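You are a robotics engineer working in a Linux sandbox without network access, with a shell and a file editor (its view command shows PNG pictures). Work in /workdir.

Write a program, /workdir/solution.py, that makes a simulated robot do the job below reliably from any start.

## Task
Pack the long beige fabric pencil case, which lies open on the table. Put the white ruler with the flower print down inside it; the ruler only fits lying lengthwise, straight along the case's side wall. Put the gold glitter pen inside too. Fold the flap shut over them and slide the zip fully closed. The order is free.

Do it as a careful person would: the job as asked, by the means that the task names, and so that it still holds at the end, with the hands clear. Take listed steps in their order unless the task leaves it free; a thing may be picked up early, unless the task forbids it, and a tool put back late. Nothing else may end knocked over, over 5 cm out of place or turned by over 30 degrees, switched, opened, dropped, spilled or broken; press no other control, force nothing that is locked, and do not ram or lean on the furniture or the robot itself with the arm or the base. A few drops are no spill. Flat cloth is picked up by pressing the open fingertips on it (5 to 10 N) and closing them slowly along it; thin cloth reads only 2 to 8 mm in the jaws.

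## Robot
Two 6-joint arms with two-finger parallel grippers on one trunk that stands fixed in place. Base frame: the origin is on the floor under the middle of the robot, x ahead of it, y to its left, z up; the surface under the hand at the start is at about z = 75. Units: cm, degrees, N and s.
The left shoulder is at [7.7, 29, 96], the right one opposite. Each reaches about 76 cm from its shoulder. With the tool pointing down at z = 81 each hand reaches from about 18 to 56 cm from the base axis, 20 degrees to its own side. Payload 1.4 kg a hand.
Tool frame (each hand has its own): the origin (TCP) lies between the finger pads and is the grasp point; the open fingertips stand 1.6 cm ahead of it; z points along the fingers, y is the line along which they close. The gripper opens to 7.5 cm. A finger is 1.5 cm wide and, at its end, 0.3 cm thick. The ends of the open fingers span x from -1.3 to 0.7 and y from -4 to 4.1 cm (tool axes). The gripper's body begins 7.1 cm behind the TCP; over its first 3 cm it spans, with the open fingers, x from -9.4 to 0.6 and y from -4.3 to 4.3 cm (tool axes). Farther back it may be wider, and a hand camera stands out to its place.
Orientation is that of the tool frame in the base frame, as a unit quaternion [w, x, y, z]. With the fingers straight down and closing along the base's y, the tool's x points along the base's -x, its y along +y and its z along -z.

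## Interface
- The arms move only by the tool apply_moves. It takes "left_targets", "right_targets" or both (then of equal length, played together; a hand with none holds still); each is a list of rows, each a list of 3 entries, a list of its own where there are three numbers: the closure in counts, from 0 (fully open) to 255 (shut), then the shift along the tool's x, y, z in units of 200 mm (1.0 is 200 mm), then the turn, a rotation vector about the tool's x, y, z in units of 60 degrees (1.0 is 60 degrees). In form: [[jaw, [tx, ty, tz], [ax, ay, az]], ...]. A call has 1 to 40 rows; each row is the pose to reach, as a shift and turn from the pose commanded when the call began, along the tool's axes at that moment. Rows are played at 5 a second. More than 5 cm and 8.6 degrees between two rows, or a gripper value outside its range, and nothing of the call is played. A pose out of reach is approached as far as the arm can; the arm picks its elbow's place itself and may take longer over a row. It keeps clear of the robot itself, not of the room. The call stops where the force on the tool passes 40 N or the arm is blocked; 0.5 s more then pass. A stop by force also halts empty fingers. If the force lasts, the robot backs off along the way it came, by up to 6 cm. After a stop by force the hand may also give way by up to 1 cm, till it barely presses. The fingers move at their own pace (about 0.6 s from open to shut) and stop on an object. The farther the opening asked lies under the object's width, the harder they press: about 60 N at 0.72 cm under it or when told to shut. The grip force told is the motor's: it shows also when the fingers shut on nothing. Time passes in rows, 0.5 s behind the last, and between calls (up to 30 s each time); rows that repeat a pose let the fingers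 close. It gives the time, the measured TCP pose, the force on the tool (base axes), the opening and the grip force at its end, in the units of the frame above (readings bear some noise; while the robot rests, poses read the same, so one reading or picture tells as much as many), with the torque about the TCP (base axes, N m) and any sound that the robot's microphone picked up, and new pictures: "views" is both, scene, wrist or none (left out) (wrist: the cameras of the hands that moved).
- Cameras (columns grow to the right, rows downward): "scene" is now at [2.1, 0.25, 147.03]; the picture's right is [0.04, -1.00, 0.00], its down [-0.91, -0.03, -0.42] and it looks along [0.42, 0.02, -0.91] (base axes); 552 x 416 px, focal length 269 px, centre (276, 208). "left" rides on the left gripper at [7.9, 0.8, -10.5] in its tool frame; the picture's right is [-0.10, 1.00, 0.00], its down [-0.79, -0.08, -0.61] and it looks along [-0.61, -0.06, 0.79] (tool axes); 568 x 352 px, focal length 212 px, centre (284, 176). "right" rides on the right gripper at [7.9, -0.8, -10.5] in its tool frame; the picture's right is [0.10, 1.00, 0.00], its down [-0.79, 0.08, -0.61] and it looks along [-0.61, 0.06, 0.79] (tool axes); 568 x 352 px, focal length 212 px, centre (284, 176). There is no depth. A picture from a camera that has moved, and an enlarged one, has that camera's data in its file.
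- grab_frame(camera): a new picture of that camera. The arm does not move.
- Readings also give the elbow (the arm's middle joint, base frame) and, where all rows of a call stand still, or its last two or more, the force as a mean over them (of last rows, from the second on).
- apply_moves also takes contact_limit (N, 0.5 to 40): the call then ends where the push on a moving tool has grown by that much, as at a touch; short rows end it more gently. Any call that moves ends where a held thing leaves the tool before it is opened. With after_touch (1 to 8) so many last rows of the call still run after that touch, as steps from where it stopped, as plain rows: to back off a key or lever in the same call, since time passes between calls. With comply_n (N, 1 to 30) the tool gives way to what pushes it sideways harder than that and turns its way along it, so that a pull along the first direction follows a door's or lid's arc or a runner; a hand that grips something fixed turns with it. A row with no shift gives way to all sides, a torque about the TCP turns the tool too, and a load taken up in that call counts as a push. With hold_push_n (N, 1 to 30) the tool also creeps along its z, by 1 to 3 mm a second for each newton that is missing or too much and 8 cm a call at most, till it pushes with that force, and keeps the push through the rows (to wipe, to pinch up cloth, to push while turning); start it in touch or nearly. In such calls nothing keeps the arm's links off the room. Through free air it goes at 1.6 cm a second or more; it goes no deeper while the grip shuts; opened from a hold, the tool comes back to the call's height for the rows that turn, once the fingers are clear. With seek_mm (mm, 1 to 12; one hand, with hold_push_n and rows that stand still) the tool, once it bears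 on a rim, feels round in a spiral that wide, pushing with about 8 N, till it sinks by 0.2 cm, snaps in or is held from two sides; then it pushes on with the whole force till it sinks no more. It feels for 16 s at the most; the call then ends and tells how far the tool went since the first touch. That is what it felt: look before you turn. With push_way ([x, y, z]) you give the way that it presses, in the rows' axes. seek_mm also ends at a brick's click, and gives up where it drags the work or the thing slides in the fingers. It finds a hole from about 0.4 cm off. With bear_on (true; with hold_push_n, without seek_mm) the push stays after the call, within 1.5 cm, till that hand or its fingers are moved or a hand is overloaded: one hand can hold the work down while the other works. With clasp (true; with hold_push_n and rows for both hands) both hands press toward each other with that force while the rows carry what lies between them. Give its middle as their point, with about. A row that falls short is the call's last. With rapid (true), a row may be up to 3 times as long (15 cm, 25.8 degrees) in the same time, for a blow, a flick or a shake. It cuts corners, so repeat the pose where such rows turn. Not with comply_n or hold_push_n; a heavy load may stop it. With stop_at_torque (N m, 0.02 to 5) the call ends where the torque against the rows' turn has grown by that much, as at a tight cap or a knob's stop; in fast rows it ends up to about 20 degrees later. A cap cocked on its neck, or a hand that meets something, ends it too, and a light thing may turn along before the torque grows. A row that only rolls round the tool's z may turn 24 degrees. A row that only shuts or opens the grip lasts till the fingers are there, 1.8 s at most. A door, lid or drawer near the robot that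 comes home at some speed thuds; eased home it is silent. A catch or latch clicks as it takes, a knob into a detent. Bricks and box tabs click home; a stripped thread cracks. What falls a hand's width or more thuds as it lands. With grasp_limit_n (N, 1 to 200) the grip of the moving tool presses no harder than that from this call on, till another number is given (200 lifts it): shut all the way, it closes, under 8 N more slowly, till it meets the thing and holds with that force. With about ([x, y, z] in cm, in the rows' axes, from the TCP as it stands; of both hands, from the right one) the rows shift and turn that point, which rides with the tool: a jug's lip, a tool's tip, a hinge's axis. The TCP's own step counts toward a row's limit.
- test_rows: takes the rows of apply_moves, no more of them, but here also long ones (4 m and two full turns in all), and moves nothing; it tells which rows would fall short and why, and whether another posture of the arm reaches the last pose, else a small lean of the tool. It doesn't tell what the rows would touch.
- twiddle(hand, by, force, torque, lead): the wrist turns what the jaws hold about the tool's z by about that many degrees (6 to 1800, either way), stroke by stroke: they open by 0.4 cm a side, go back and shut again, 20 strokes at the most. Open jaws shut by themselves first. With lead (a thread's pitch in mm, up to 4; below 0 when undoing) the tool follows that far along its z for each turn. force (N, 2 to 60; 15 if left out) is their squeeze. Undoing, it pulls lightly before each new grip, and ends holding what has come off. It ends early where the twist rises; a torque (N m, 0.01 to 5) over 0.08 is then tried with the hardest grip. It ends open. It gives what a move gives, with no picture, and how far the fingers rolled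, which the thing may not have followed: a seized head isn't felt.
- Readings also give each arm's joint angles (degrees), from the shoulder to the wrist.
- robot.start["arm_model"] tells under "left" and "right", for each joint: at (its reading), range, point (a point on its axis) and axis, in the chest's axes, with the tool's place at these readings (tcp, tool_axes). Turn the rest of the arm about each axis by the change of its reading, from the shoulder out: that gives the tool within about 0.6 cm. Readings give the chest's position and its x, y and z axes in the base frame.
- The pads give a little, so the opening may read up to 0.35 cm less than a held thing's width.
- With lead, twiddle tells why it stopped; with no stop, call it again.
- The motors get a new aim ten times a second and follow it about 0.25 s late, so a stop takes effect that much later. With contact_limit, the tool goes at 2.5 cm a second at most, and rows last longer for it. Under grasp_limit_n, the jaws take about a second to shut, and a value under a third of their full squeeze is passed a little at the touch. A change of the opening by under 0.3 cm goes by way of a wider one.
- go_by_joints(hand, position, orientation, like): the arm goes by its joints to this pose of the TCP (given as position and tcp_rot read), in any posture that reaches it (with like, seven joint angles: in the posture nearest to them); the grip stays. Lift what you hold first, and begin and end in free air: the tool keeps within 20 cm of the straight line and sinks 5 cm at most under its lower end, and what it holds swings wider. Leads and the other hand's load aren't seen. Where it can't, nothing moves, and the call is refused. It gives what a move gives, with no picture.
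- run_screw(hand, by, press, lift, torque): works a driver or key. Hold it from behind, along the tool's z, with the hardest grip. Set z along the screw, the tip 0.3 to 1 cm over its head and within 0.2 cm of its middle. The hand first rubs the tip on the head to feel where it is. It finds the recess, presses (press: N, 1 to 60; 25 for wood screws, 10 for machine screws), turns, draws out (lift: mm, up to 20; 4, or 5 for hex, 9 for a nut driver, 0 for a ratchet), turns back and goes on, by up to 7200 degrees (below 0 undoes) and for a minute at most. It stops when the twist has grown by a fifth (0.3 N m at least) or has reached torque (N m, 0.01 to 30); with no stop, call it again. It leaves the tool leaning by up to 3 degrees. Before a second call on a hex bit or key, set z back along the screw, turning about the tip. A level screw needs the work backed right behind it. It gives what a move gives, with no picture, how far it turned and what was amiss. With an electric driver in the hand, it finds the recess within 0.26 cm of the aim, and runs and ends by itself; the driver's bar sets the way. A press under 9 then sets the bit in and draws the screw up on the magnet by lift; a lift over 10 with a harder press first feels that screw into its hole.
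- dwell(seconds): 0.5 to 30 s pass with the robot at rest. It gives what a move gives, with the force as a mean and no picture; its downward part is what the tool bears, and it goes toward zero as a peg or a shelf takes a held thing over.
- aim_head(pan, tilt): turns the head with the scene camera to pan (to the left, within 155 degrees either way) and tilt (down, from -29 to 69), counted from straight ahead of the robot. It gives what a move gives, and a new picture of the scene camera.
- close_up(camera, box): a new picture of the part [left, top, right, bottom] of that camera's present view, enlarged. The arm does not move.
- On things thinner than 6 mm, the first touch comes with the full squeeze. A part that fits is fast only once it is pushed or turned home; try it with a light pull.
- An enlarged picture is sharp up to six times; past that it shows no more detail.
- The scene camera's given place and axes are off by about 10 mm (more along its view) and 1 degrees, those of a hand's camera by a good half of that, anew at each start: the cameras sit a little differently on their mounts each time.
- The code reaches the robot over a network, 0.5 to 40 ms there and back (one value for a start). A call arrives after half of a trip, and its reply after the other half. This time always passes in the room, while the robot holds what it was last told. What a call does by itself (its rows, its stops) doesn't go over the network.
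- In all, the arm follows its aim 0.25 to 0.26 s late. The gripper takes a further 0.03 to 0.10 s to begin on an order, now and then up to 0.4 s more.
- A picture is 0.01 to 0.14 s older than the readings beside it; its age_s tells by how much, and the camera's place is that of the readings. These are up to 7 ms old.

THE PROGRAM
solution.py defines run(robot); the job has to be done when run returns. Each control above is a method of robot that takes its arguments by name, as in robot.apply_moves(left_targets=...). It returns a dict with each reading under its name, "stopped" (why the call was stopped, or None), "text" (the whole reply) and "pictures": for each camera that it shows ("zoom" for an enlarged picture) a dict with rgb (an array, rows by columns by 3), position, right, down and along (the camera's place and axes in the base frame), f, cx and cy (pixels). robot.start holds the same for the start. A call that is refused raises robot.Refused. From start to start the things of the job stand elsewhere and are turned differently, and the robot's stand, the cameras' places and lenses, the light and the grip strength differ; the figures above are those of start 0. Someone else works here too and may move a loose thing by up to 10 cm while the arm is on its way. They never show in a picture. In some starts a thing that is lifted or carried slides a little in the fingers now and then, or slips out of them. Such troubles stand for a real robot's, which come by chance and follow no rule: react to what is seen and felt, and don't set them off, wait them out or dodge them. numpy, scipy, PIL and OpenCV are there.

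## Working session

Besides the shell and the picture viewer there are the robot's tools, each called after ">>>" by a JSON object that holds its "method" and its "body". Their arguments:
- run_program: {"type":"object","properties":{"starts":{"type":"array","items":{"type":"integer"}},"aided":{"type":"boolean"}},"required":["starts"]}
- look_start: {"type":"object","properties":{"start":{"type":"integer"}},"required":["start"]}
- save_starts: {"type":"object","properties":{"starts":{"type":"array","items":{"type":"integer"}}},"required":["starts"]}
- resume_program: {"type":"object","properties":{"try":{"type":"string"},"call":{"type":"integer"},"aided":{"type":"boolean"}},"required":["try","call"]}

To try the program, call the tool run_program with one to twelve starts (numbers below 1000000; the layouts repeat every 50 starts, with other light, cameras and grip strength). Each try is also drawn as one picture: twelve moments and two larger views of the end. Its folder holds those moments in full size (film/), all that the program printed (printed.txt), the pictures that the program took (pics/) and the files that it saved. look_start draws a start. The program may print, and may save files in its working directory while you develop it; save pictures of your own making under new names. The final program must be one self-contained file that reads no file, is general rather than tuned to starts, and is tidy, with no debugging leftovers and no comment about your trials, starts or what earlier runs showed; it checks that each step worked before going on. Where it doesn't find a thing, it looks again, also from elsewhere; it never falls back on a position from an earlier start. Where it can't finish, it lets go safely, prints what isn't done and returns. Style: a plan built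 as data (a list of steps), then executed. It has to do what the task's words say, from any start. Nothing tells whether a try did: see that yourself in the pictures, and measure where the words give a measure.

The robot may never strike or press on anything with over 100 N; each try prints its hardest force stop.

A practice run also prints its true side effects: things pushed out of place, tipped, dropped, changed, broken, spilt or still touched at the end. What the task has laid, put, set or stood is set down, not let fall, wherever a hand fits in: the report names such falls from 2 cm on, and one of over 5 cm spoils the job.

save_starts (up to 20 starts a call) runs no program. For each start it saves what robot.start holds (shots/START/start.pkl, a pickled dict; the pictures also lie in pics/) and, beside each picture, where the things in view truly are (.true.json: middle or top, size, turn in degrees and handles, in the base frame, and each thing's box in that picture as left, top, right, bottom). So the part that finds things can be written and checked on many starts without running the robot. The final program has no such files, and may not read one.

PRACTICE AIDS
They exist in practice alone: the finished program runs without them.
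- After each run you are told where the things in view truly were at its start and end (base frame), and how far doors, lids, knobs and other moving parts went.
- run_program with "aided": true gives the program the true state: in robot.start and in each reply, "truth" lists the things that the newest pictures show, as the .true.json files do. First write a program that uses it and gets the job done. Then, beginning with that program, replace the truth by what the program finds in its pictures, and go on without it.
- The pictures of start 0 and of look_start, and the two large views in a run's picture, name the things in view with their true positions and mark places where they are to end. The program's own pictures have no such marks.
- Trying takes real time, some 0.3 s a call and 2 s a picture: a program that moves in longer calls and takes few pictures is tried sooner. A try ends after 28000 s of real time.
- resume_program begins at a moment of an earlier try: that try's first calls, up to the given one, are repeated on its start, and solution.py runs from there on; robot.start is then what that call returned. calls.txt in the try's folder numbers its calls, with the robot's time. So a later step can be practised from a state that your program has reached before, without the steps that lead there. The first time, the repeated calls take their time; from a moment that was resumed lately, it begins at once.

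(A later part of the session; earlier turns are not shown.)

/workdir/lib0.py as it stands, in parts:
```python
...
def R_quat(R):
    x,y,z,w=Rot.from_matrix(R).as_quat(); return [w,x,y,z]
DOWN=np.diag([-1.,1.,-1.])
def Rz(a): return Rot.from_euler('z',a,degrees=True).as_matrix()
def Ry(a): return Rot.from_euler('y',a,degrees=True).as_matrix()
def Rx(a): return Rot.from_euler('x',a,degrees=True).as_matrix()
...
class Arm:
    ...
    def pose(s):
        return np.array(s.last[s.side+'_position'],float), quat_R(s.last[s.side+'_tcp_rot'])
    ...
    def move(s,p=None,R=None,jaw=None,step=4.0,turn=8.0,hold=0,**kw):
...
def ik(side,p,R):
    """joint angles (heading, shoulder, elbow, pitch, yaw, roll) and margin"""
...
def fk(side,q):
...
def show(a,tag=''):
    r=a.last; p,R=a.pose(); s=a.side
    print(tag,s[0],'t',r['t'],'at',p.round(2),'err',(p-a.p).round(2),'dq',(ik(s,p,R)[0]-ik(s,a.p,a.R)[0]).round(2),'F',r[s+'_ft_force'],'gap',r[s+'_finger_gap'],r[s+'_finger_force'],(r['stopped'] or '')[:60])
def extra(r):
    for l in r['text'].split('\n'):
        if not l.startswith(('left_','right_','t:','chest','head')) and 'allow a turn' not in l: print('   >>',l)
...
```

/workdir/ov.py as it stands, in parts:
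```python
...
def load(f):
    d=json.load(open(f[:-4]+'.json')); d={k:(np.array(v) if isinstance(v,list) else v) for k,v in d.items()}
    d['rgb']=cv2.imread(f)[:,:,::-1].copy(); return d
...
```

```bash
cd /workdir; cat > lay.py <<'E'
import json,numpy as np
def layout(s):
    T={}
    for c in ['scene','left','right']:
        for t in json.load(open(f'/workdir/shots/{s%50}/pics/000_{c}.true.json'))['things']:
            if 'top' not in t: T[t['name']]=t
    return {k:(np.array(T[n]['centre']),T[n]['yaw']+d) for k,n,d in [('case','pencil case',0),('ruler','floral ruler',90),('pen','glitter pen',0)]}
E
cat > reach.py <<'E'
from lib0 import *
from lay import *
def best(side,c,yaw,pts,rolls,pitches):
    out=[]
    for flip in (0,180):
        for r in rolls:
            for p in pitches:
                R=Rz(yaw)@Rx(r)@Ry(p)@Rz(flip)@DOWN
                m=min(ik(side,c*[1,1,0]+[0,0,75]+Rz(yaw)@q-R@[0,0,1.6],R)[1] for q in pts)
                out.append((m>4,-abs(r)*2-abs(p) if m>4 else m,r,p,round(m)))
    b=max(out); return (f'{b[2]:3d},{b[3]:3d}' if b[0] else f'  X{b[4]:4d}')
for s in range(50):
    l=layout(s); P=range(-40,41,10)
    row=[best('left',*l['ruler'],[(0,0,0),(0,0,6)],[0],P),best('right',*l['pen'],[(0,0,0),(0,0,6)],[-15,0,15],P)]
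    for side in['left','right']:
        row+=['|',best(side,*l['case'],[(-2,-1,2),(2,-1,2),(0,-1,9)],[-15,-8,0,10,20],P),best(side,*l['case'],[(-7.5,0,4),(9,0,4),(-7.5,0,8)],[-15,-8,0,8,15],P)]
    if any(r not in('  0,  0','|') for r in row[:2]+row[6:]): print(s,l['case'][0][:2],l['case'][1],*row)
E
python3 reach.py
```

```text
1 [43.9 -3.5] -10.0   0,  0   0,  0 |   0,-20   0,-30 |   0,  0   0,-20
2 [42.9  8.8] 60.0   0,  0   0,  0 |   0,  0   0,  0 |   0,-20   0,-40
3 [55. -5.] -90.0   0,  0   0,  0 |  10,-30   X   3 |   0, 10   8, 30
4 [ 41.5 -11.4] 45.0   0,  0   0,  0 | -15,  0 -15,  0 |   0,  0   0,-10
5 [46.3 -1.4] 157.0   0,  0   0,  0 |   0, 20   0, 30 |   0, 10   0, 20
9 [50.1  3.3] 83.0   0, 10   0,  0 |   0,  0   0, 20 |   0,-30   0,-40
11 [ 50.7 -12.4] 174.0   0,  0   0,  0 |   0, 40   X  -3 |   0, 10   0, 20
12 [39.6  2.6] -122.0   0,  0   0,  0 |   0,  0   0,  0 |   0, 10   0, 20
14 [46.5  8.3] -120.0   0,  0   0,  0 |   0,  0   0,  0 |   0, 30   0, 40
15 [45.7  3.6] 91.0   0,  0   0,  0 |   0, 10   0, 20 |   0,-20   0,-30
19 [40.1  5.1] 3.0   0,  0   0,  0 |   0,  0   0,-10 |   0,-10   0,-30
20 [47.6 15.6] 125.0   0,  0   0,  0 |   0,  0   0, 10 |   X -11   X  -8
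21 [44.   5.8] -52.0   0,  0   0,  0 |   0,  0   0,-20 |   0, 10   8,  0
22 [40.5 -1.8] 33.0   0,  0   0,  0 |   0,  0   0,  0 |   0,  0   0,-20
23 [46.5  2.5] -166.0   0,  0   0,  0 |   0, 10   0, 20 |   0, 20   0, 30
24 [48.  -5.2] -159.0   0,  0   0,  0 |   0, 20   0, 40 |   0, 10   0, 30
26 [51.8 12. ] -99.0   0,  0   0,  0 |   0,  0   0,  0 |  10, 40   X  -6
27 [52.5 -5.5] 89.0   0,  0   0,  0 |  -8, 40 -15, 40 |   0,-10  -8,-20
28 [38.1  3.2] 172.0   0,  0   0,  0 |   0,  0   0, 10 |   0,  0   0, 10
29 [41.9 11.4] 85.0   0,  0   0, 10 |   0,  0   0,  0 |   0,-30   0,-40
30 [54.4 12.3] -147.0   0,  0   0,  0 |   0, 10   0, 30 | -15, 40   X -26
31 [48.1  1.1] -13.0   0,  0   0,  0 |   0,-20   0,-30 |   0,-20   0,-30
32 [51.3  2.4] 81.0   0,  0   0,  0 |  -8,  0   0, 20 |   0,-30   0,-40
33 [48.1 -5.5] 161.0   0,  0   0,  0 |   0, 20   0, 40 |   0, 10   0, 20
34 [34.4  4.5] -151.0   0,  0   0,  0 |   0,  0   0,  0 |   0,  0   0, 20
35 [42. -7.] -160.0   0,  0   0,  0 |   0,  0   0, 20 |   0,  0   0, 10
36 [51.7  3.9] 177.0   0,  0   0,  0 |   0, 20   0, 30 |   0, 30  -8, 40
37 [40.5  0.5] -142.0   0, 10   0,  0 |   0,  0   0,  0 |   0, 10   0, 20
38 [47.  11.9] 89.0   0,  0   0,  0 |   0,  0   0,  0 |   0,-40 -15,-40
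39 [43.  -0.6] 169.0   0,  0   0,  0 |   0, 10   0, 20 |   0,  0   0, 20
41 [55.  5.] -90.0   0,  0   0,  0 |   0,-10   8,-30 |  10, 30  15, 40
43 [46.7  6.3] -81.0   0,  0   0,  0 |   0,  0   0,-20 |  10, 10   0, 40
44 [46.1  8.4] -139.0   0,  0   0,  0 |   0,  0   0,  0 |   0, 30   0, 40
46 [43.7  7.4] -175.0   0,  0   0,  0 |   0,  0   0, 10 |   0, 20   0, 40
47 [43.7 -3.1] 47.0   0,  0   0,  0 |  -8,  0   0,  0 |   0,-10   0,-20
48 [39.5  4.4] -86.0   0,  0   0,  0 |   0,  0   0,  0 |   0,  0   0, 20
49 [35.7  2.3] -91.0   0,  0   0,  0 |   0,  0   0,  0 |   0,  0   0, 10
```

```bash
cd /workdir; ls; cat lib0.py
```

```text
ba.pkl
ba.py
ba2.pkl
ba2.py
ex1.py
ex2.py
ex3.py
ex4.py
ex5.py
ex6.py
fingers.pkl
lay.py
lib0.py
m.png
m2.png
mont.py
ov.py
pics
reach.py
runs
shots
solution.py
start0
tab.py
views.pkl
import numpy as np, cv2, json, pickle
from scipy.spatial.transform import Rotation as Rot, Slerp

def quat_R(q): return Rot.from_quat([q[1],q[2],q[3],q[0]]).as_matrix()
def R_quat(R):
    x,y,z,w=Rot.from_matrix(R).as_quat(); return [w,x,y,z]
DOWN=np.diag([-1.,1.,-1.])
def Rz(a): return Rot.from_euler('z',a,degrees=True).as_matrix()
def Ry(a): return Rot.from_euler('y',a,degrees=True).as_matrix()
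def Rx(a): return Rot.from_euler('x',a,degrees=True).as_matrix()
def project(pic,P):
    d=np.asarray(P,float)-pic['position']
    z=d@pic['along']
    return np.stack([pic['cx']+pic['f']*(d@pic['right'])/z, pic['cy']+pic['f']*(d@pic['down'])/z],-1)
class Arm:
    def __init__(s,robot,side):
        s.robot=robot; s.side=side; s.last=robot.start
        s.p,s.R=s.pose(); s.jaw=0
    def pose(s):
        return np.array(s.last[s.side+'_position'],float), quat_R(s.last[s.side+'_tcp_rot'])
    def rows(s,way,step=4.0,turn=8.0):
        rows=[];p0,R0=s.p,s.R
        for p,R,jaw in way:
            rv=Rot.from_matrix(R0.T@R).as_rotvec()
            n=max(1,int(np.ceil(max(np.linalg.norm(p-p0)/step,np.degrees(np.linalg.norm(rv))/turn))))
            for i in range(1,n+1):
                pi=p0+(p-p0)*i/n; Ri=R0@Rot.from_rotvec(rv*i/n).as_matrix()
                rows.append((pi,Ri,jaw))
            p0,R0=p,R
        return rows
    def enc(s,rows):
        return [[int(j),(s.R.T@(p-s.p)/20).tolist(),(Rot.from_matrix(s.R.T@R).as_rotvec(degrees=True)/60).tolist()] for p,R,j in rows]
    def move(s,p=None,R=None,jaw=None,step=4.0,turn=8.0,hold=0,**kw):
        p=s.p if p is None else np.array(p,float); R=s.R if R is None else R; jaw=s.jaw if jaw is None else jaw
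        rows=s.rows([(p,R,jaw)],step,turn); rows+= [rows[-1]]*hold
        while rows:
            part,rows=rows[:40],rows[40:]
            s.last=s.robot.apply_moves(**{s.side+'_targets':s.enc(part)},**kw)
            s.p,s.R,s.jaw=part[-1]
            if s.last['stopped'] or 'out of reach' in s.last['text']:
                extra(s.last); s.p,s.R=s.pose(); break
        return s.last
def truth(r):
    return {(t['name']+('_top' if 'top' in t else '')):t for t in r['truth']}

def ik(side,p,R):
    """joint angles (heading, shoulder, elbow, pitch, yaw, roll) and margin"""
    base=np.array([6.,30. if side=='left' else -30.,96.])
    W=np.asarray(p,float)+R@np.array([-4.4,0,-16.63])-base
    psi=np.arctan2(W[1],W[0]); h=np.array([np.cos(psi),np.sin(psi),0]); n=np.array([-h[1],h[0],0])
    z=R[:,2]; yaw=np.degrees(np.arcsin(np.clip(z@n,-1,1))); th=np.arctan2(z@h,z[2])%(2*np.pi)
    r=W@h-2-7.4*np.sin(th); zz=W[2]-7.4*np.cos(th); d=np.hypot(r,zz)
    cb=(d*d-26.4**2-25.22**2)/(2*26.4*25.22); bend=np.arccos(np.clip(cb,-1,1))
    a2=np.arctan2(r,zz)-np.arctan2(25.22*np.sin(bend),26.4+25.22*np.cos(bend))
    q2=np.degrees(a2); q3=np.degrees(bend)+13.76; q4=np.degrees(th)-q2-q3
    a5=h*np.cos(th)-np.array([0,0,1])*np.sin(th)
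    roll=np.degrees(np.arctan2(R[:,1]@a5,R[:,0]@a5))
    m=min((51.62-d)*5,88-abs(q4),88-abs(yaw),118-abs(roll),175-q3)
    return np.array([np.degrees(psi),q2,q3,q4,yaw,roll]),m
def unit(v): v=np.asarray(v,float); return v/np.linalg.norm(v)
CAM={'left':(np.array([7.9,.8,-10.45]),np.array([[-.098,.995,0],[-.786,-.078,-.613],[-.61,-.06,.79]]).T),
     'right':(np.array([7.9,-.8,-10.45]),np.array([[.098,.995,0],[-.786,.078,-.613],[-.61,.06,.79]]).T)}
def lookat(side,cam,target,spin,up=18):
    a=unit(np.array(target)-cam); r=unit(np.cross([0.,0.001,-1],a)) if abs(a[2])<.99 else unit(np.cross([1,0,0],a))
    Rc=np.stack([r,np.cross(a,r),a],1)@Rz(spin)@Rx(-up)
    u,s_,vt=np.linalg.svd(CAM[side][1]); R=Rc@(u@vt).T
    return cam-R@CAM[side][0],R
def zoom(robot,cam,P,w,pic=None):
    pic=pic or robot.grab_frame(camera=cam)['pictures'][cam]
    H,W=pic['rgb'].shape[:2]
    u,v=project(pic,P); h=w*H/W
    l=int(np.clip(u-w/2,0,W-w)); t=int(np.clip(v-h/2,0,H-h))
    return robot.close_up(camera=cam,box=[l,t,int(l+w),int(t+h)])['pictures']['zoom']
def fk(side,q):
    psi,q2,q3,q4,yaw,roll=np.radians(q)
    base=np.array([6.,30. if side=='left' else -30.,96.]); Z=np.array([0,0,1.])
    h=np.array([np.cos(psi),np.sin(psi),0]); n=np.array([-h[1],h[0],0])
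    d=lambda a: h*np.sin(a)+Z*np.cos(a)
    th=q2+q3+q4
    W=base+2*h+26.4*d(q2)+25.22*d(q2+q3-np.radians(13.76))+7.4*d(th)
    z=d(th)*np.cos(yaw)+n*np.sin(yaw); a5=h*np.cos(th)-Z*np.sin(th); b=np.cross(z,a5)
    x=a5*np.cos(roll)-b*np.sin(roll); y=np.cross(z,x)
    R=np.stack([x,y,z],1)
    return W-R@np.array([-4.4,0,-16.63]),R
def jmove(s,p,R,jaw=None,lift=0,**kw):
    jaw=s.jaw if jaw is None else jaw
    p=np.array(p,float)
    q0=ik(s.side,s.p,s.R)[0]; q1=ik(s.side,p,R)[0]
    way=[]
    for t in np.linspace(0,1,41)[1:]:
        pi,Ri=fk(s.side,q0+(q1-q0)*t); 
        pi=s.p+(p-s.p)*t+[0,0,lift*np.sin(np.pi*t)**.7 if t<1 else 0]
        way.append((pi,Ri,jaw))
    way[-1]=(p,R,jaw)
    keep=[];cur=(s.p,s.R)
    for i,w in enumerate(way):
        nx=way[i+1] if i+1<len(way) else None
        if nx is None or np.linalg.norm(nx[0]-cur[0])>4 or np.degrees(Rot.from_matrix(cur[1].T@nx[1]).magnitude())>8: keep.append(w); cur=w
    rows=s.rows(keep)
    while rows:
        part,rows=rows[:40],rows[40:]
        s.last=s.robot.apply_moves(**{s.side+'_targets':s.enc(part)},**kw)
        s.p,s.R,s.jaw=part[-1]
        if s.last['stopped'] or 'out of reach' in s.last['text']:
            extra(s.last); s.p,s.R=s.pose(); break
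    return s.last
Arm.jmove=jmove
def show(a,tag=''):
    r=a.last; p,R=a.pose(); s=a.side
    print(tag,s[0],'t',r['t'],'at',p.round(2),'err',(p-a.p).round(2),'dq',(ik(s,p,R)[0]-ik(s,a.p,a.R)[0]).round(2),'F',r[s+'_ft_force'],'gap',r[s+'_finger_gap'],r[s+'_finger_force'],(r['stopped'] or '')[:60])
def extra(r):
    for l in r['text'].split('\n'):
        if not l.startswith(('left_','right_','t:','chest','head')) and 'allow a turn' not in l: print('   >>',l)
def settle(a,p,R=None,n=3,tol=.06):
    R=a.R if R is None else R; p=np.array(p,float)
    qt=ik(a.side,p,R)[0]; D=np.array([.35,.45,.45,.15,.15,.15])
    for i in range(n):
        pm,Rm=a.pose(); e=qt-ik(a.side,pm,Rm)[0]
        if np.linalg.norm(pm-p)<tol and i: break
        qc=ik(a.side,a.p,a.R)[0]
        q=np.where(abs(e)>.06,qt+D*np.sign(e),qc) if i==0 else np.where(abs(e)>.06,np.where(np.sign(qc-qt+e)==np.sign(e),qc+e,qt+D*np.sign(e)),qc)
        a.move(*fk(a.side,q),step=1.5)
    return np.round(a.pose()[0]-p,2)
def state(robot,names=('pencil case','pencil case flap','pencil case zip')):
    T=truth(robot.test_rows(left_targets=[[0,[0,0,0],[0,0,0]]]))
    print('   TRUE',*[f"{n[-5:]}:{T[n].get('now','')} {T[n]['centre']} {T[n].get('yaw','')} {T[n].get('tilt','')} {T[n].get('foot_top_z','')}|" for n in names if n in T])
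    return T
```

```bash
cd /workdir; for f in ex5.py ex6.py lay.py ov.py mont.py; do echo "#### $f"; cat $f; done; ls runs; ls shots/0 shots/0/pics; cat shots/0/pics/000_scene.true.json
```

```text
#### ex5.py
def run(robot):
    L,Rr=Arm(robot,'left'),Arm(robot,'right')
    S=lambda:state(robot,('pencil case','floral ruler'))
    c=np.array([36.7,27.3,75.]); R=Rz(-104)@DOWN
    if ik('left',c+[0,0,2],Rz(76)@DOWN)[1]>ik('left',c+[0,0,2],R)[1]: R=Rz(76)@DOWN
    g=c
    L.jmove(g+[0,0,5],R,90); settle(L,g+[0,0,2.5],R)
    L.move(L.p-[0,0,1.6],step=.5); L.move(jaw=255,hold=5,grasp_limit_n=20); show(L)
    L.move(g+[0,0,9],step=1); S()
    H=np.array([38,3,86.]); sg=1
    RL=Rz(-30)@Rx(-40)@DOWN; RR=np.stack([-RL[:,0],sg*RL[:,2],np.cross(-RL[:,0],sg*RL[:,2])],1)
    pL=H-RL@[0,0,1.5]
    L.jmove(pL,RL); settle(L,pL,RL); T=S()
    H=np.array(T['floral ruler']['centre'])
    pR=H+RL[:,0]*2.5-RR@[0,0,1.6]-RL[:,2]*.15
    Rr.jmove(pR-RR[:,2]*5,RR,170); zoom(robot,'right',H,280)
    Rr.move(pR-RR[:,2]*1,step=1); print(settle(Rr,pR,RR)); show(Rr); S()
    Rr.move(jaw=225,hold=2)
    zoom(robot,'right',H,200); zoom(robot,'left',H,200)
    Rr.move(jaw=255,hold=5,grasp_limit_n=200); show(Rr); show(L); S()
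    L.move(jaw=90,hold=2); L.move(L.p-RL[:,2]*6); S()
    zoom(robot,'left',H,280)
    L.jmove([30,30,92],DOWN)
    Rr.jmove([40,-5,86],DOWN); settle(Rr,[40,-5,86],DOWN); show(Rr); S()
    Rr.move(R=Ry(10)@DOWN); show(Rr); S()
    robot.dwell(seconds=20); S()
    zoom(robot,'right',Rr.p-[0,0,1.6],280)
    Rr.jmove([40,-5,86],Rz(-80)@DOWN); zoom(robot,'scene',Rr.p,92)
    Rr.jmove([40,-5,86],Rz(90)@DOWN); zoom(robot,'scene',Rr.p,92)
#### ex6.py
def run(robot):
    L,Rr=Arm(robot,'left'),Arm(robot,'right'); Rr.jaw=255
    c=np.array([33.3,1.5,75.]);Rc=Rz(-76)
    W=lambda x,y,z: c+Rc@[x,y,z]
    p,RL=lookat('left',W(-24,-14,16),W(0,0,3),180,22); L.jmove(p,RL)
    Z=lambda:zoom(robot,'left',W(0,0,3),130)
    R=Rz(104)@DOWN
    off=np.array([1.9,0,1.5]); corr=np.zeros(3)
    def S():
        T=truth(robot.test_rows(left_targets=[[0,[0,0,0],[0,0,0]]])); C=T['pencil case']; r=T['floral ruler']
        print('ruler in case',(Rc.T@(np.array(r['centre'])-C['centre'])+[0,0,2]).round(2),np.round(np.array(r['foot_top_z'])-75,1),'case',(Rc.T@(C['centre']-c)).round(2),C['yaw'],C['tilt'],'F',Rr.last['right_ft_force'],'z err',round(Rr.pose()[0][2]-Rr.p[2],2)); return T
    Rr.jmove(W(0,-1.1,8)-R@off,R); settle(Rr,W(0,-1.1,7)-R@off,R); T=S()
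    corr=W(0,-1.1,7)-T['floral ruler']['centre']-(W(0,-1.1,7)-R@off-Rr.pose()[0]); print(corr)
    def go(x,y,z,**k):
        settle(Rr,W(x,y,z)-R@off+corr,R,**k); S()
    go(0,-1.1,6)
    go(0,-1.1,4.6); Z()
    go(1.2,-1.1,4.6); go(0,-1.1,4.6);go(-.8,-1.1,4.6)
    go(0,-1.1,4.6); go(0,-.1,4.6); go(0,-1.1,4.6); go(0,-2.1,4.0); go(0,-1.4,4)
    go(0,-1.4,2.2); go(0,-1.4,1.3,n=1); Z()
    go(0,-1.4,2.1); go(1.2,-1.4,2.1); go(-.8,-1.4,2.1); go(0,-1.4,2.1)
    go(0,0,2.1); go(0,-1.1,2.1); go(0,-2.2,2.1)
#### lay.py
import json,numpy as np
def layout(s):
    T={}
    for c in ['scene','left','right']:
        for t in json.load(open(f'/workdir/shots/{s%50}/pics/000_{c}.true.json'))['things']:
            if 'top' not in t: T[t['name']]=t
    return {k:(np.array(T[n]['centre']),T[n]['yaw']+d) for k,n,d in [('case','pencil case',0),('ruler','floral ruler',90),('pen','glitter pen',0)]}
#### ov.py
import sys,cv2,json,numpy as np
from lib0 import *
def load(f):
    d=json.load(open(f[:-4]+'.json')); d={k:(np.array(v) if isinstance(v,list) else v) for k,v in d.items()}
    d['rgb']=cv2.imread(f)[:,:,::-1].copy(); return d
def box(c,size,yaw):
    P=np.array([[x,y,z] for x in(-1,1) for y in(-1,1) for z in(-1,1)])*np.array(size)/2
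    P=P@Rz(yaw).T+c
    return [(P[i],P[j]) for i in range(8) for j in range(i) if bin(i^j).count('1')==1]
if __name__=='__main__':
  ims=[]
  for f in ['001_zoom','004_left','007_left','011_left','016_left','019_left']:
    p=load(f'runs/005_start0/pics/{f}.png'); im=p['rgb'][:352,:,::-1].copy()
    for a,b in box([33.3,1.5,77],[18.4,4.7,4],-76)+box([36.7,27.3,75.1],[3.1,16.4,.2],-14):
        if (a-p['position'])@p['along']>1 and (b-p['position'])@p['along']>1:
            cv2.line(im,tuple((project(p,a)*16).astype(int)),tuple((project(p,b)*16).astype(int)),(0,255,0),1,cv2.LINE_AA,4)
    cv2.imwrite(f'/tmp/o_{f}.png',im)
#### mont.py
import sys,cv2,numpy as np
out=sys.argv[1]; cols=int(sys.argv[2]); ims=[cv2.imread(f) for f in sys.argv[3:]]
h=max(i.shape[0] for i in ims); w=max(i.shape[1] for i in ims)
rows=(len(ims)+cols-1)//cols
M=np.zeros((rows*h,cols*w,3),np.uint8)
for k,(i,f) in enumerate(zip(ims,sys.argv[3:])):
    i=i.copy(); cv2.putText(i,f.split('/')[-1][:-4],(3,12),0,0.45,(0,255,0),1)
    M[k//cols*h:k//cols*h+i.shape[0],k%cols*w:k%cols*w+i.shape[1]]=i
cv2.imwrite(out,M)
002_start1
005_start0
006_start0
007_start0
008_start0
009_start0
010_start0
011_start0
012_start0
013_start0
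014_start0
shots/0:
pics
start.pkl

shots/0/pics:
000_left.json
000_left.png
000_left.true.json
000_right.json
000_right.png
000_right.true.json
000_scene.json
000_scene.png
000_scene.true.json
{"time_s": 0.0, "things": [{"name": "floral ruler", "centre": [36.7, 27.3, 75.1], "size": [3.1, 16.4, 0.2], "yaw": -14.0, "tilt": 0, "foot_top_z": [75.0, 75.2], "box": [164, 196, 219, 219]}, {"name": "pencil case", "top": [33.3, 1.5, 75.3], "size": [17.0, 3.8], "yaw": -76.0}, {"name": "glitter pen", "centre": [46.1, -27.7, 75.6], "size": [13.7, 1.1, 1.2], "yaw": 6.0, "tilt": 0, "foot_top_z": [75.0, 76.3]}, {"name": "pencil case flap", "centre": [30.2, 0.7, 78.9], "handles": [[29.6, 0.6, 79.5]], "moves": "turns", "axis": [0.24, -0.97, 0.0], "pivot": [31.1, 1.0, 78.1], "now": 110.0, "shut_open": [0.0, 110.0], "box": [252, 221, 311, 234]}, {"name": "pencil case zip", "centre": [31.5, 8.9, 79.5], "handles": [[31.6, 8.5, 79.6]], "moves": "slides", "axis": [-0.24, 0.97, 0.0], "now": 16.0, "shut_open": [0.0, 16.0]}, {"name": "key ring", "centre": [35.6, -9.4, 76.9], "moves": "turns", "axis": [-0.97, -0.24, 0.0], "pivot": [35.6, -7.6, 78.8], "now": -0.2, "shut_open": [-5.0, 110.0]}, {"name": "pencil case", "centre": [33.3, 1.5, 77.0], "size": [18.4, 4.7, 4.0], "yaw": -76.0, "tilt": 0, "foot_top_z": [75.0, 79.0], "box": [244, 204, 313, 234]}, {"name": "zebra bookmark", "centre": [58.3, -17.2, 76.5], "size": [3.7, 10.8, 0.1], "yaw": -90.0, "tilt": 0, "foot_top_z": [76.5, 76.6]}, {"name": "bird bookmark", "centre": [60.2, -11.6, 76.5], "size": [4.1, 15.1, 0.0], "yaw": -90.0, "tilt": 0, "foot_top_z": [76.5, 76.5], "box": [315, 127, 328, 164]}, {"name": "wrapped craft mat", "centre": [58.1, -28.9, 75.1], "size": [8.3, 8.3, 0.2], "yaw": -91.0, "tilt": 0, "foot_top_z": [75.0, 75.3]}, {"name": "wrapped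 notebook", "centre": [62.4, -15.1, 75.8], "size": [14.6, 20.9, 1.5], "yaw": -90.0, "tilt": 0, "foot_top_z": [75.0, 76.5], "box": [307, 115, 354, 170]}, {"name": "tape dispenser", "centre": [66.0, 11.5, 78.6], "size": [15.0, 5.8, 7.2], "yaw": -4.0, "tilt": 0, "foot_top_z": [75.0, 82.2], "box": [243, 107, 264, 146]}, {"name": "pencil", "centre": [64.2, -23.4, 75.4], "size": [19.4, 0.7, 0.8], "yaw": -180.0, "tilt": 30, "foot_top_z": [74.9, 75.9], "box": [353, 116, 356, 131]}, {"name": "bear sticky note pack", "centre": [57.6, -38.0, 75.2], "size": [8.3, 10.4, 0.3], "yaw": -90.0, "tilt": 0, "foot_top_z": [75.0, 75.4], "box": [393, 140, 420, 171]}, {"name": "glue tape roller", "centre": [64.8, -28.3, 75.7], "size": [7.0, 3.7, 1.4], "yaw": -90.0, "tilt": 0, "foot_top_z": [75.0, 76.5]}, {"name": "heart corner bookmark", "centre": [68.1, -18.6, 76.6], "size": [6.0, 5.6, 0.3], "yaw": -90.0, "tilt": 0, "foot_top_z": [76.5, 76.8], "box": [333, 120, 351, 133]}]}
```

View /workdir/start0/pics/000_scene.png

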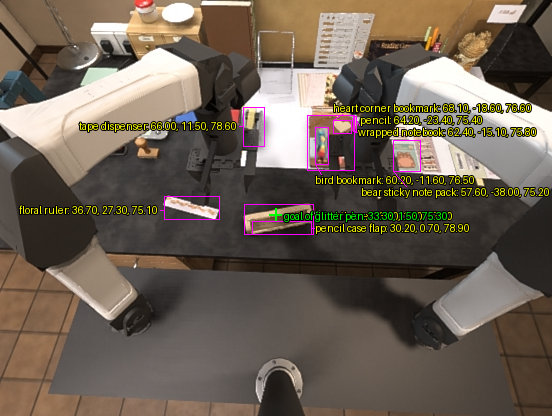

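```bash
cd /workdir; cat ex4.py; cat ex3.py; ls runs/014_start0 runs/014_start0/pics runs/009_start0/pics; cat reach.py
```

```text
def run(robot):
    L,Rr=Arm(robot,'left'),Arm(robot,'right')
    c=np.array([33.3,1.5,75.]);Rc=Rz(-76)
    R=Rz(-76)@DOWN
    W=lambda x,y,z: c+Rc@[x,y,z+1.6]
    p,RR=lookat('right',W(33,0,10),W(0,0,2),180,22)
    Rr.jmove(p,RR)
    Z=lambda:zoom(robot,'right',W(0,0,2),96)
    L.jmove(W(0,-.9,8),R,0)
    settle(L,W(0,-.9,7),R); L.move(W(0,-.9,1.2),step=1); show(L); Z()
    for j in [40,60,80]:
        L.move(L.p+Rc@[0,.3,0],jaw=j,hold=2,grasp_limit_n=10); show(L); state(robot)
    Z()
    L.move(jaw=255,hold=3,grasp_limit_n=10); show(L); state(robot); Z()
    L.move(jaw=50,hold=2); state(robot)
    L.move(W(0,0,7.5)); L.move(jaw=255,hold=2)
    settle(L,W(0,-1.1,6.5),R)
    L.move(W(0,-1.1,3.3),step=.5,hold=1); show(L); Z(); state(robot)
    L.move(W(0,-.9,7)); T=state(robot)
    c=np.array(T['pencil case']['centre'])-[0,0,2]; Rc=Rz(T['pencil case']['yaw']); R=Rc@DOWN
    L.move(W(-7.4,0,7),R,jaw=200)
    print(settle(L,W(-7.4,0,5.5),R))
    L.move(W(-7.4,0,3.4),step=.5,hold=1); show(L); z=L.pose()[0][2]-76.6
    print(settle(L,W(-7.4,0,z+.15),R)); show(L)
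    L.move(jaw=255,hold=4,grasp_limit_n=30); show(L)
    zoom(robot,'left',W(-7.4,0,3),110); Z()
    L.move(W(-6,0,z+.15),step=.5); show(L); state(robot)
    L.move(W(-6,0,z-1),step=.5); show(L); state(robot)
    for x in [-4,0,4,9]:
        L.move(W(x,0,z-1),step=.5); show(L); state(robot)
    Z()
def show(a,tag=''):
    r=a.last; p,R=a.pose(); s=a.side
    print(tag,s,'t',r['t'],'cmd',a.p.round(2),'err',(p-a.p).round(2),Rot.from_matrix(R@a.R.T).as_rotvec(degrees=True).round(1),'F',r[s+'_ft_force'],'gap',r[s+'_finger_gap'],r[s+'_finger_force'],r['stopped'])
def extra(r):
    for l in r['text'].split('\n'):
        if not l.startswith(('left_','right_','t:','chest','head')) and 'allow a turn' not in l: print('   >>',l)
def run(robot):
    L,Rr=Arm(robot,'left'),Arm(robot,'right')
    c=np.array([36.7,27.3,75.]); ax=Rz(-14)@[0,1,0.]
    R=Rz(-14+90)@DOWN if ik('left',c+[0,0,2],Rz(76)@DOWN)[1]>ik('left',c+[0,0,2],Rz(-104)@DOWN)[1] else Rz(-104)@DOWN
    g=c-R[:,0]*2.5
    L.jmove(g+[0,0,6],R,90); show(L)
    p,RR=lookat('right',g+[8,-21,9],g+[0,0,2],180,22); print(ik('right',p,RR))
    Rr.jmove(p,RR)
    zoom(robot,'left',g,300)
    L.move(g+[0,0,2.6],step=1); show(L)
    for h in [2.2,2.0,1.8,1.6,1.4,1.2,1.0,.8,.6]:
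        L.move(g+[0,0,h],step=1,hold=2); show(L)
    L.move(g+[0,0,3],step=1); show(L)
    r=L.move(g+[0,0,0],step=.2,contact_limit=5); show(L); extra(r)
    r=L.move(hold=2); show(L)
    zoom(robot,'right',g+[0,0,1],110)
    r=L.move(jaw=255,hold=5,grasp_limit_n=15); show(L); extra(r)
    zoom(robot,'right',g+[0,0,1],110)
    zoom(robot,'left',g,300)
    r=L.move(g+[0,0,6],step=1); show(L); extra(r)
    zoom(robot,'right',g+[0,0,4.5],110)
    zoom(robot,'left',g+[0,0,4.4],300)
    print(truth(L.robot.grab_frame(camera='left'))['floral ruler'])
runs/009_start0/pics:
000_left.json
000_left.png
000_right.json
000_right.png
000_scene.json
000_scene.png
014_right.json
014_right.png
015_zoom.json
015_zoom.png
016_scene.json
016_scene.png
021_right.json
021_right.png
022_zoom.json
022_zoom.png
023_scene.json
023_scene.png
028_scene.json
028_scene.png
030_scene.json
030_scene.png
035_left.json
035_left.png
036_zoom.json
036_zoom.png
042_left.json
042_left.png
043_zoom.json
043_zoom.png
045_scene.json
045_scene.png
047_scene.json
047_scene.png
049_scene.json
049_scene.png
051_scene.json
051_scene.png
053_scene.json
053_scene.png
054_right.json
054_right.png
055_zoom.json
055_zoom.png

runs/014_start0:
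calls.txt
film
film.png
pics
printed.txt
solution.py

runs/014_start0/pics:
064_left.json
064_left.png
065_zoom.json
065_zoom.png
108_left.json
108_left.png
109_zoom.json
109_zoom.png
from lib0 import *
from lay import *
def best(side,c,yaw,pts,rolls,pitches):
    out=[]
    for flip in (0,180):
        for r in rolls:
            for p in pitches:
                R=Rz(yaw)@Rx(r)@Ry(p)@Rz(flip)@DOWN
                m=min(ik(side,c*[1,1,0]+[0,0,75]+Rz(yaw)@q-R@[0,0,1.6],R)[1] for q in pts)
                out.append((m>4,-abs(r)*2-abs(p) if m>4 else m,r,p,round(m)))
    b=max(out); return (f'{b[2]:3d},{b[3]:3d}' if b[0] else f'  X{b[4]:4d}')
for s in range(50):
    l=layout(s); P=range(-40,41,10)
    row=[best('left',*l['ruler'],[(0,0,0),(0,0,6)],[0],P),best('right',*l['pen'],[(0,0,0),(0,0,6)],[-15,0,15],P)]
    for side in['left','right']:
        row+=['|',best(side,*l['case'],[(-2,-1,2),(2,-1,2),(0,-1,9)],[-15,-8,0,10,20],P),best(side,*l['case'],[(-7.5,0,4),(9,0,4),(-7.5,0,8)],[-15,-8,0,8,15],P)]
    if any(r not in('  0,  0','|') for r in row[:2]+row[6:]): print(s,l['case'][0][:2],l['case'][1],*row)
```

```bash
cd /workdir; ls runs/005_start0/pics/*.png runs/006_start0/pics/*.png | head -60; python mont.py m.png 2 runs/005_start0/pics/004_left.png runs/005_start0/pics/007_left.png runs/014_start0/pics/065_zoom.png runs/009_start0/pics/036_zoom.png start0/pics/000_left.png start0/pics/000_right.png
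```

```text
runs/005_start0/pics/000_left.png
runs/005_start0/pics/000_right.png
runs/005_start0/pics/000_scene.png
runs/005_start0/pics/001_zoom.png
runs/005_start0/pics/003_left.png
runs/005_start0/pics/004_left.png
runs/005_start0/pics/005_zoom.png
runs/005_start0/pics/007_left.png
runs/005_start0/pics/008_zoom.png
runs/005_start0/pics/011_left.png
runs/005_start0/pics/012_zoom.png
runs/005_start0/pics/016_left.png
runs/005_start0/pics/017_zoom.png
runs/005_start0/pics/019_left.png
runs/005_start0/pics/020_zoom.png
runs/005_start0/pics/023_right.png
runs/005_start0/pics/024_zoom.png
runs/006_start0/pics/000_left.png
runs/006_start0/pics/000_right.png
runs/006_start0/pics/000_scene.png
runs/006_start0/pics/002_left.png
runs/006_start0/pics/004_zoom.png
runs/006_start0/pics/005_left.png
runs/006_start0/pics/006_zoom.png
runs/006_start0/pics/007_left.png
runs/006_start0/pics/008_zoom.png
runs/006_start0/pics/009_left.png
runs/006_start0/pics/011_zoom.png
runs/006_start0/pics/012_left.png
runs/006_start0/pics/013_zoom.png
runs/006_start0/pics/014_left.png
runs/006_start0/pics/016_zoom.png
runs/006_start0/pics/017_left.png
runs/006_start0/pics/018_zoom.png
runs/006_start0/pics/019_left.png
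runs/006_start0/pics/021_zoom.png
runs/006_start0/pics/022_left.png
runs/006_start0/pics/023_zoom.png
runs/006_start0/pics/024_left.png
runs/006_start0/pics/026_zoom.png
runs/006_start0/pics/028_right.png
runs/006_start0/pics/030_zoom.png
runs/006_start0/pics/031_right.png
runs/006_start0/pics/032_zoom.png
runs/006_start0/pics/033_right.png
runs/006_start0/pics/034_zoom.png
runs/006_start0/pics/035_right.png
runs/006_start0/pics/036_zoom.png
runs/006_start0/pics/037_right.png
runs/006_start0/pics/039_zoom.png
runs/006_start0/pics/040_right.png
runs/006_start0/pics/041_zoom.png
runs/006_start0/pics/042_right.png
runs/006_start0/pics/044_zoom.png
runs/006_start0/pics/047_right.png
runs/006_start0/pics/049_zoom.png
runs/006_start0/pics/050_left.png
runs/006_start0/pics/051_zoom.png
runs/006_start0/pics/053_right.png
runs/006_start0/pics/054_zoom.png
```

View /workdir/m.png

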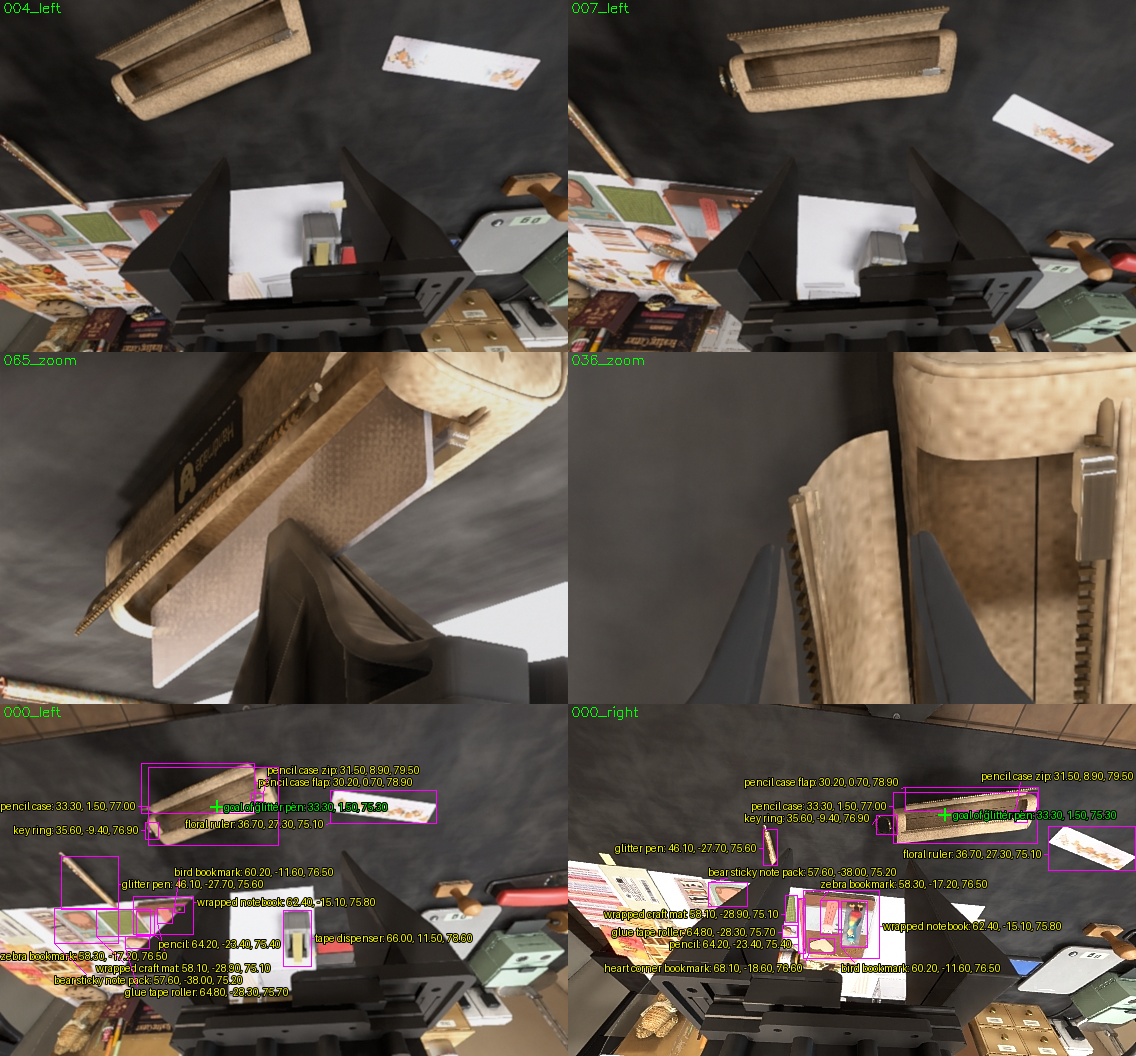

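```bash
cd /workdir; cat > ex7.py <<'E'
def run(robot):
    rng=np.random.default_rng(1); log=[]
    for side,sg in (('left',1),('right',-1)):
        a=Arm(robot,side)
        for p,R in (([33,14*sg,88],DOWN),([48,8*sg,86],Rz(-60*sg)@DOWN),([30,36*sg,92],Rz(-20*sg)@DOWN)):
            p=np.array(p,float)
            a.last=robot.go_by_joints(hand=side,position=p.tolist(),orientation=R_quat(R)); extra(a.last); a.p,a.R=p,R; show(a)
            q0=ik(side,p,R)[0]; q=q0.copy()
            for i in range(30):
                qm=ik(side,*a.pose())[0]; qp=q.copy()
                s=[2.5,1.2,.6][i%3]
                q=q0+np.clip(q-q0+rng.normal(size=6)*s,-3,3)
                n=[1,3][(i//3)%2]
                P,RR=fk(side,q)
                a.move(P,RR,step=np.linalg.norm(P-a.p)/n+1e-6)
                q1=ik(side,*a.pose())[0]
                q2=q1
                if i%5==0:
                    a.last=robot.dwell(seconds=1); q2=ik(side,*a.pose())[0]
                log.append((side,n,qp,qm,q.copy(),q1,q2,a.last[side+'_joint angles']))
    pickle.dump(log,open('fric.pkl','wb'))
E
cat lib0.py ex7.py > solution.py
```

```text
(no output)
```

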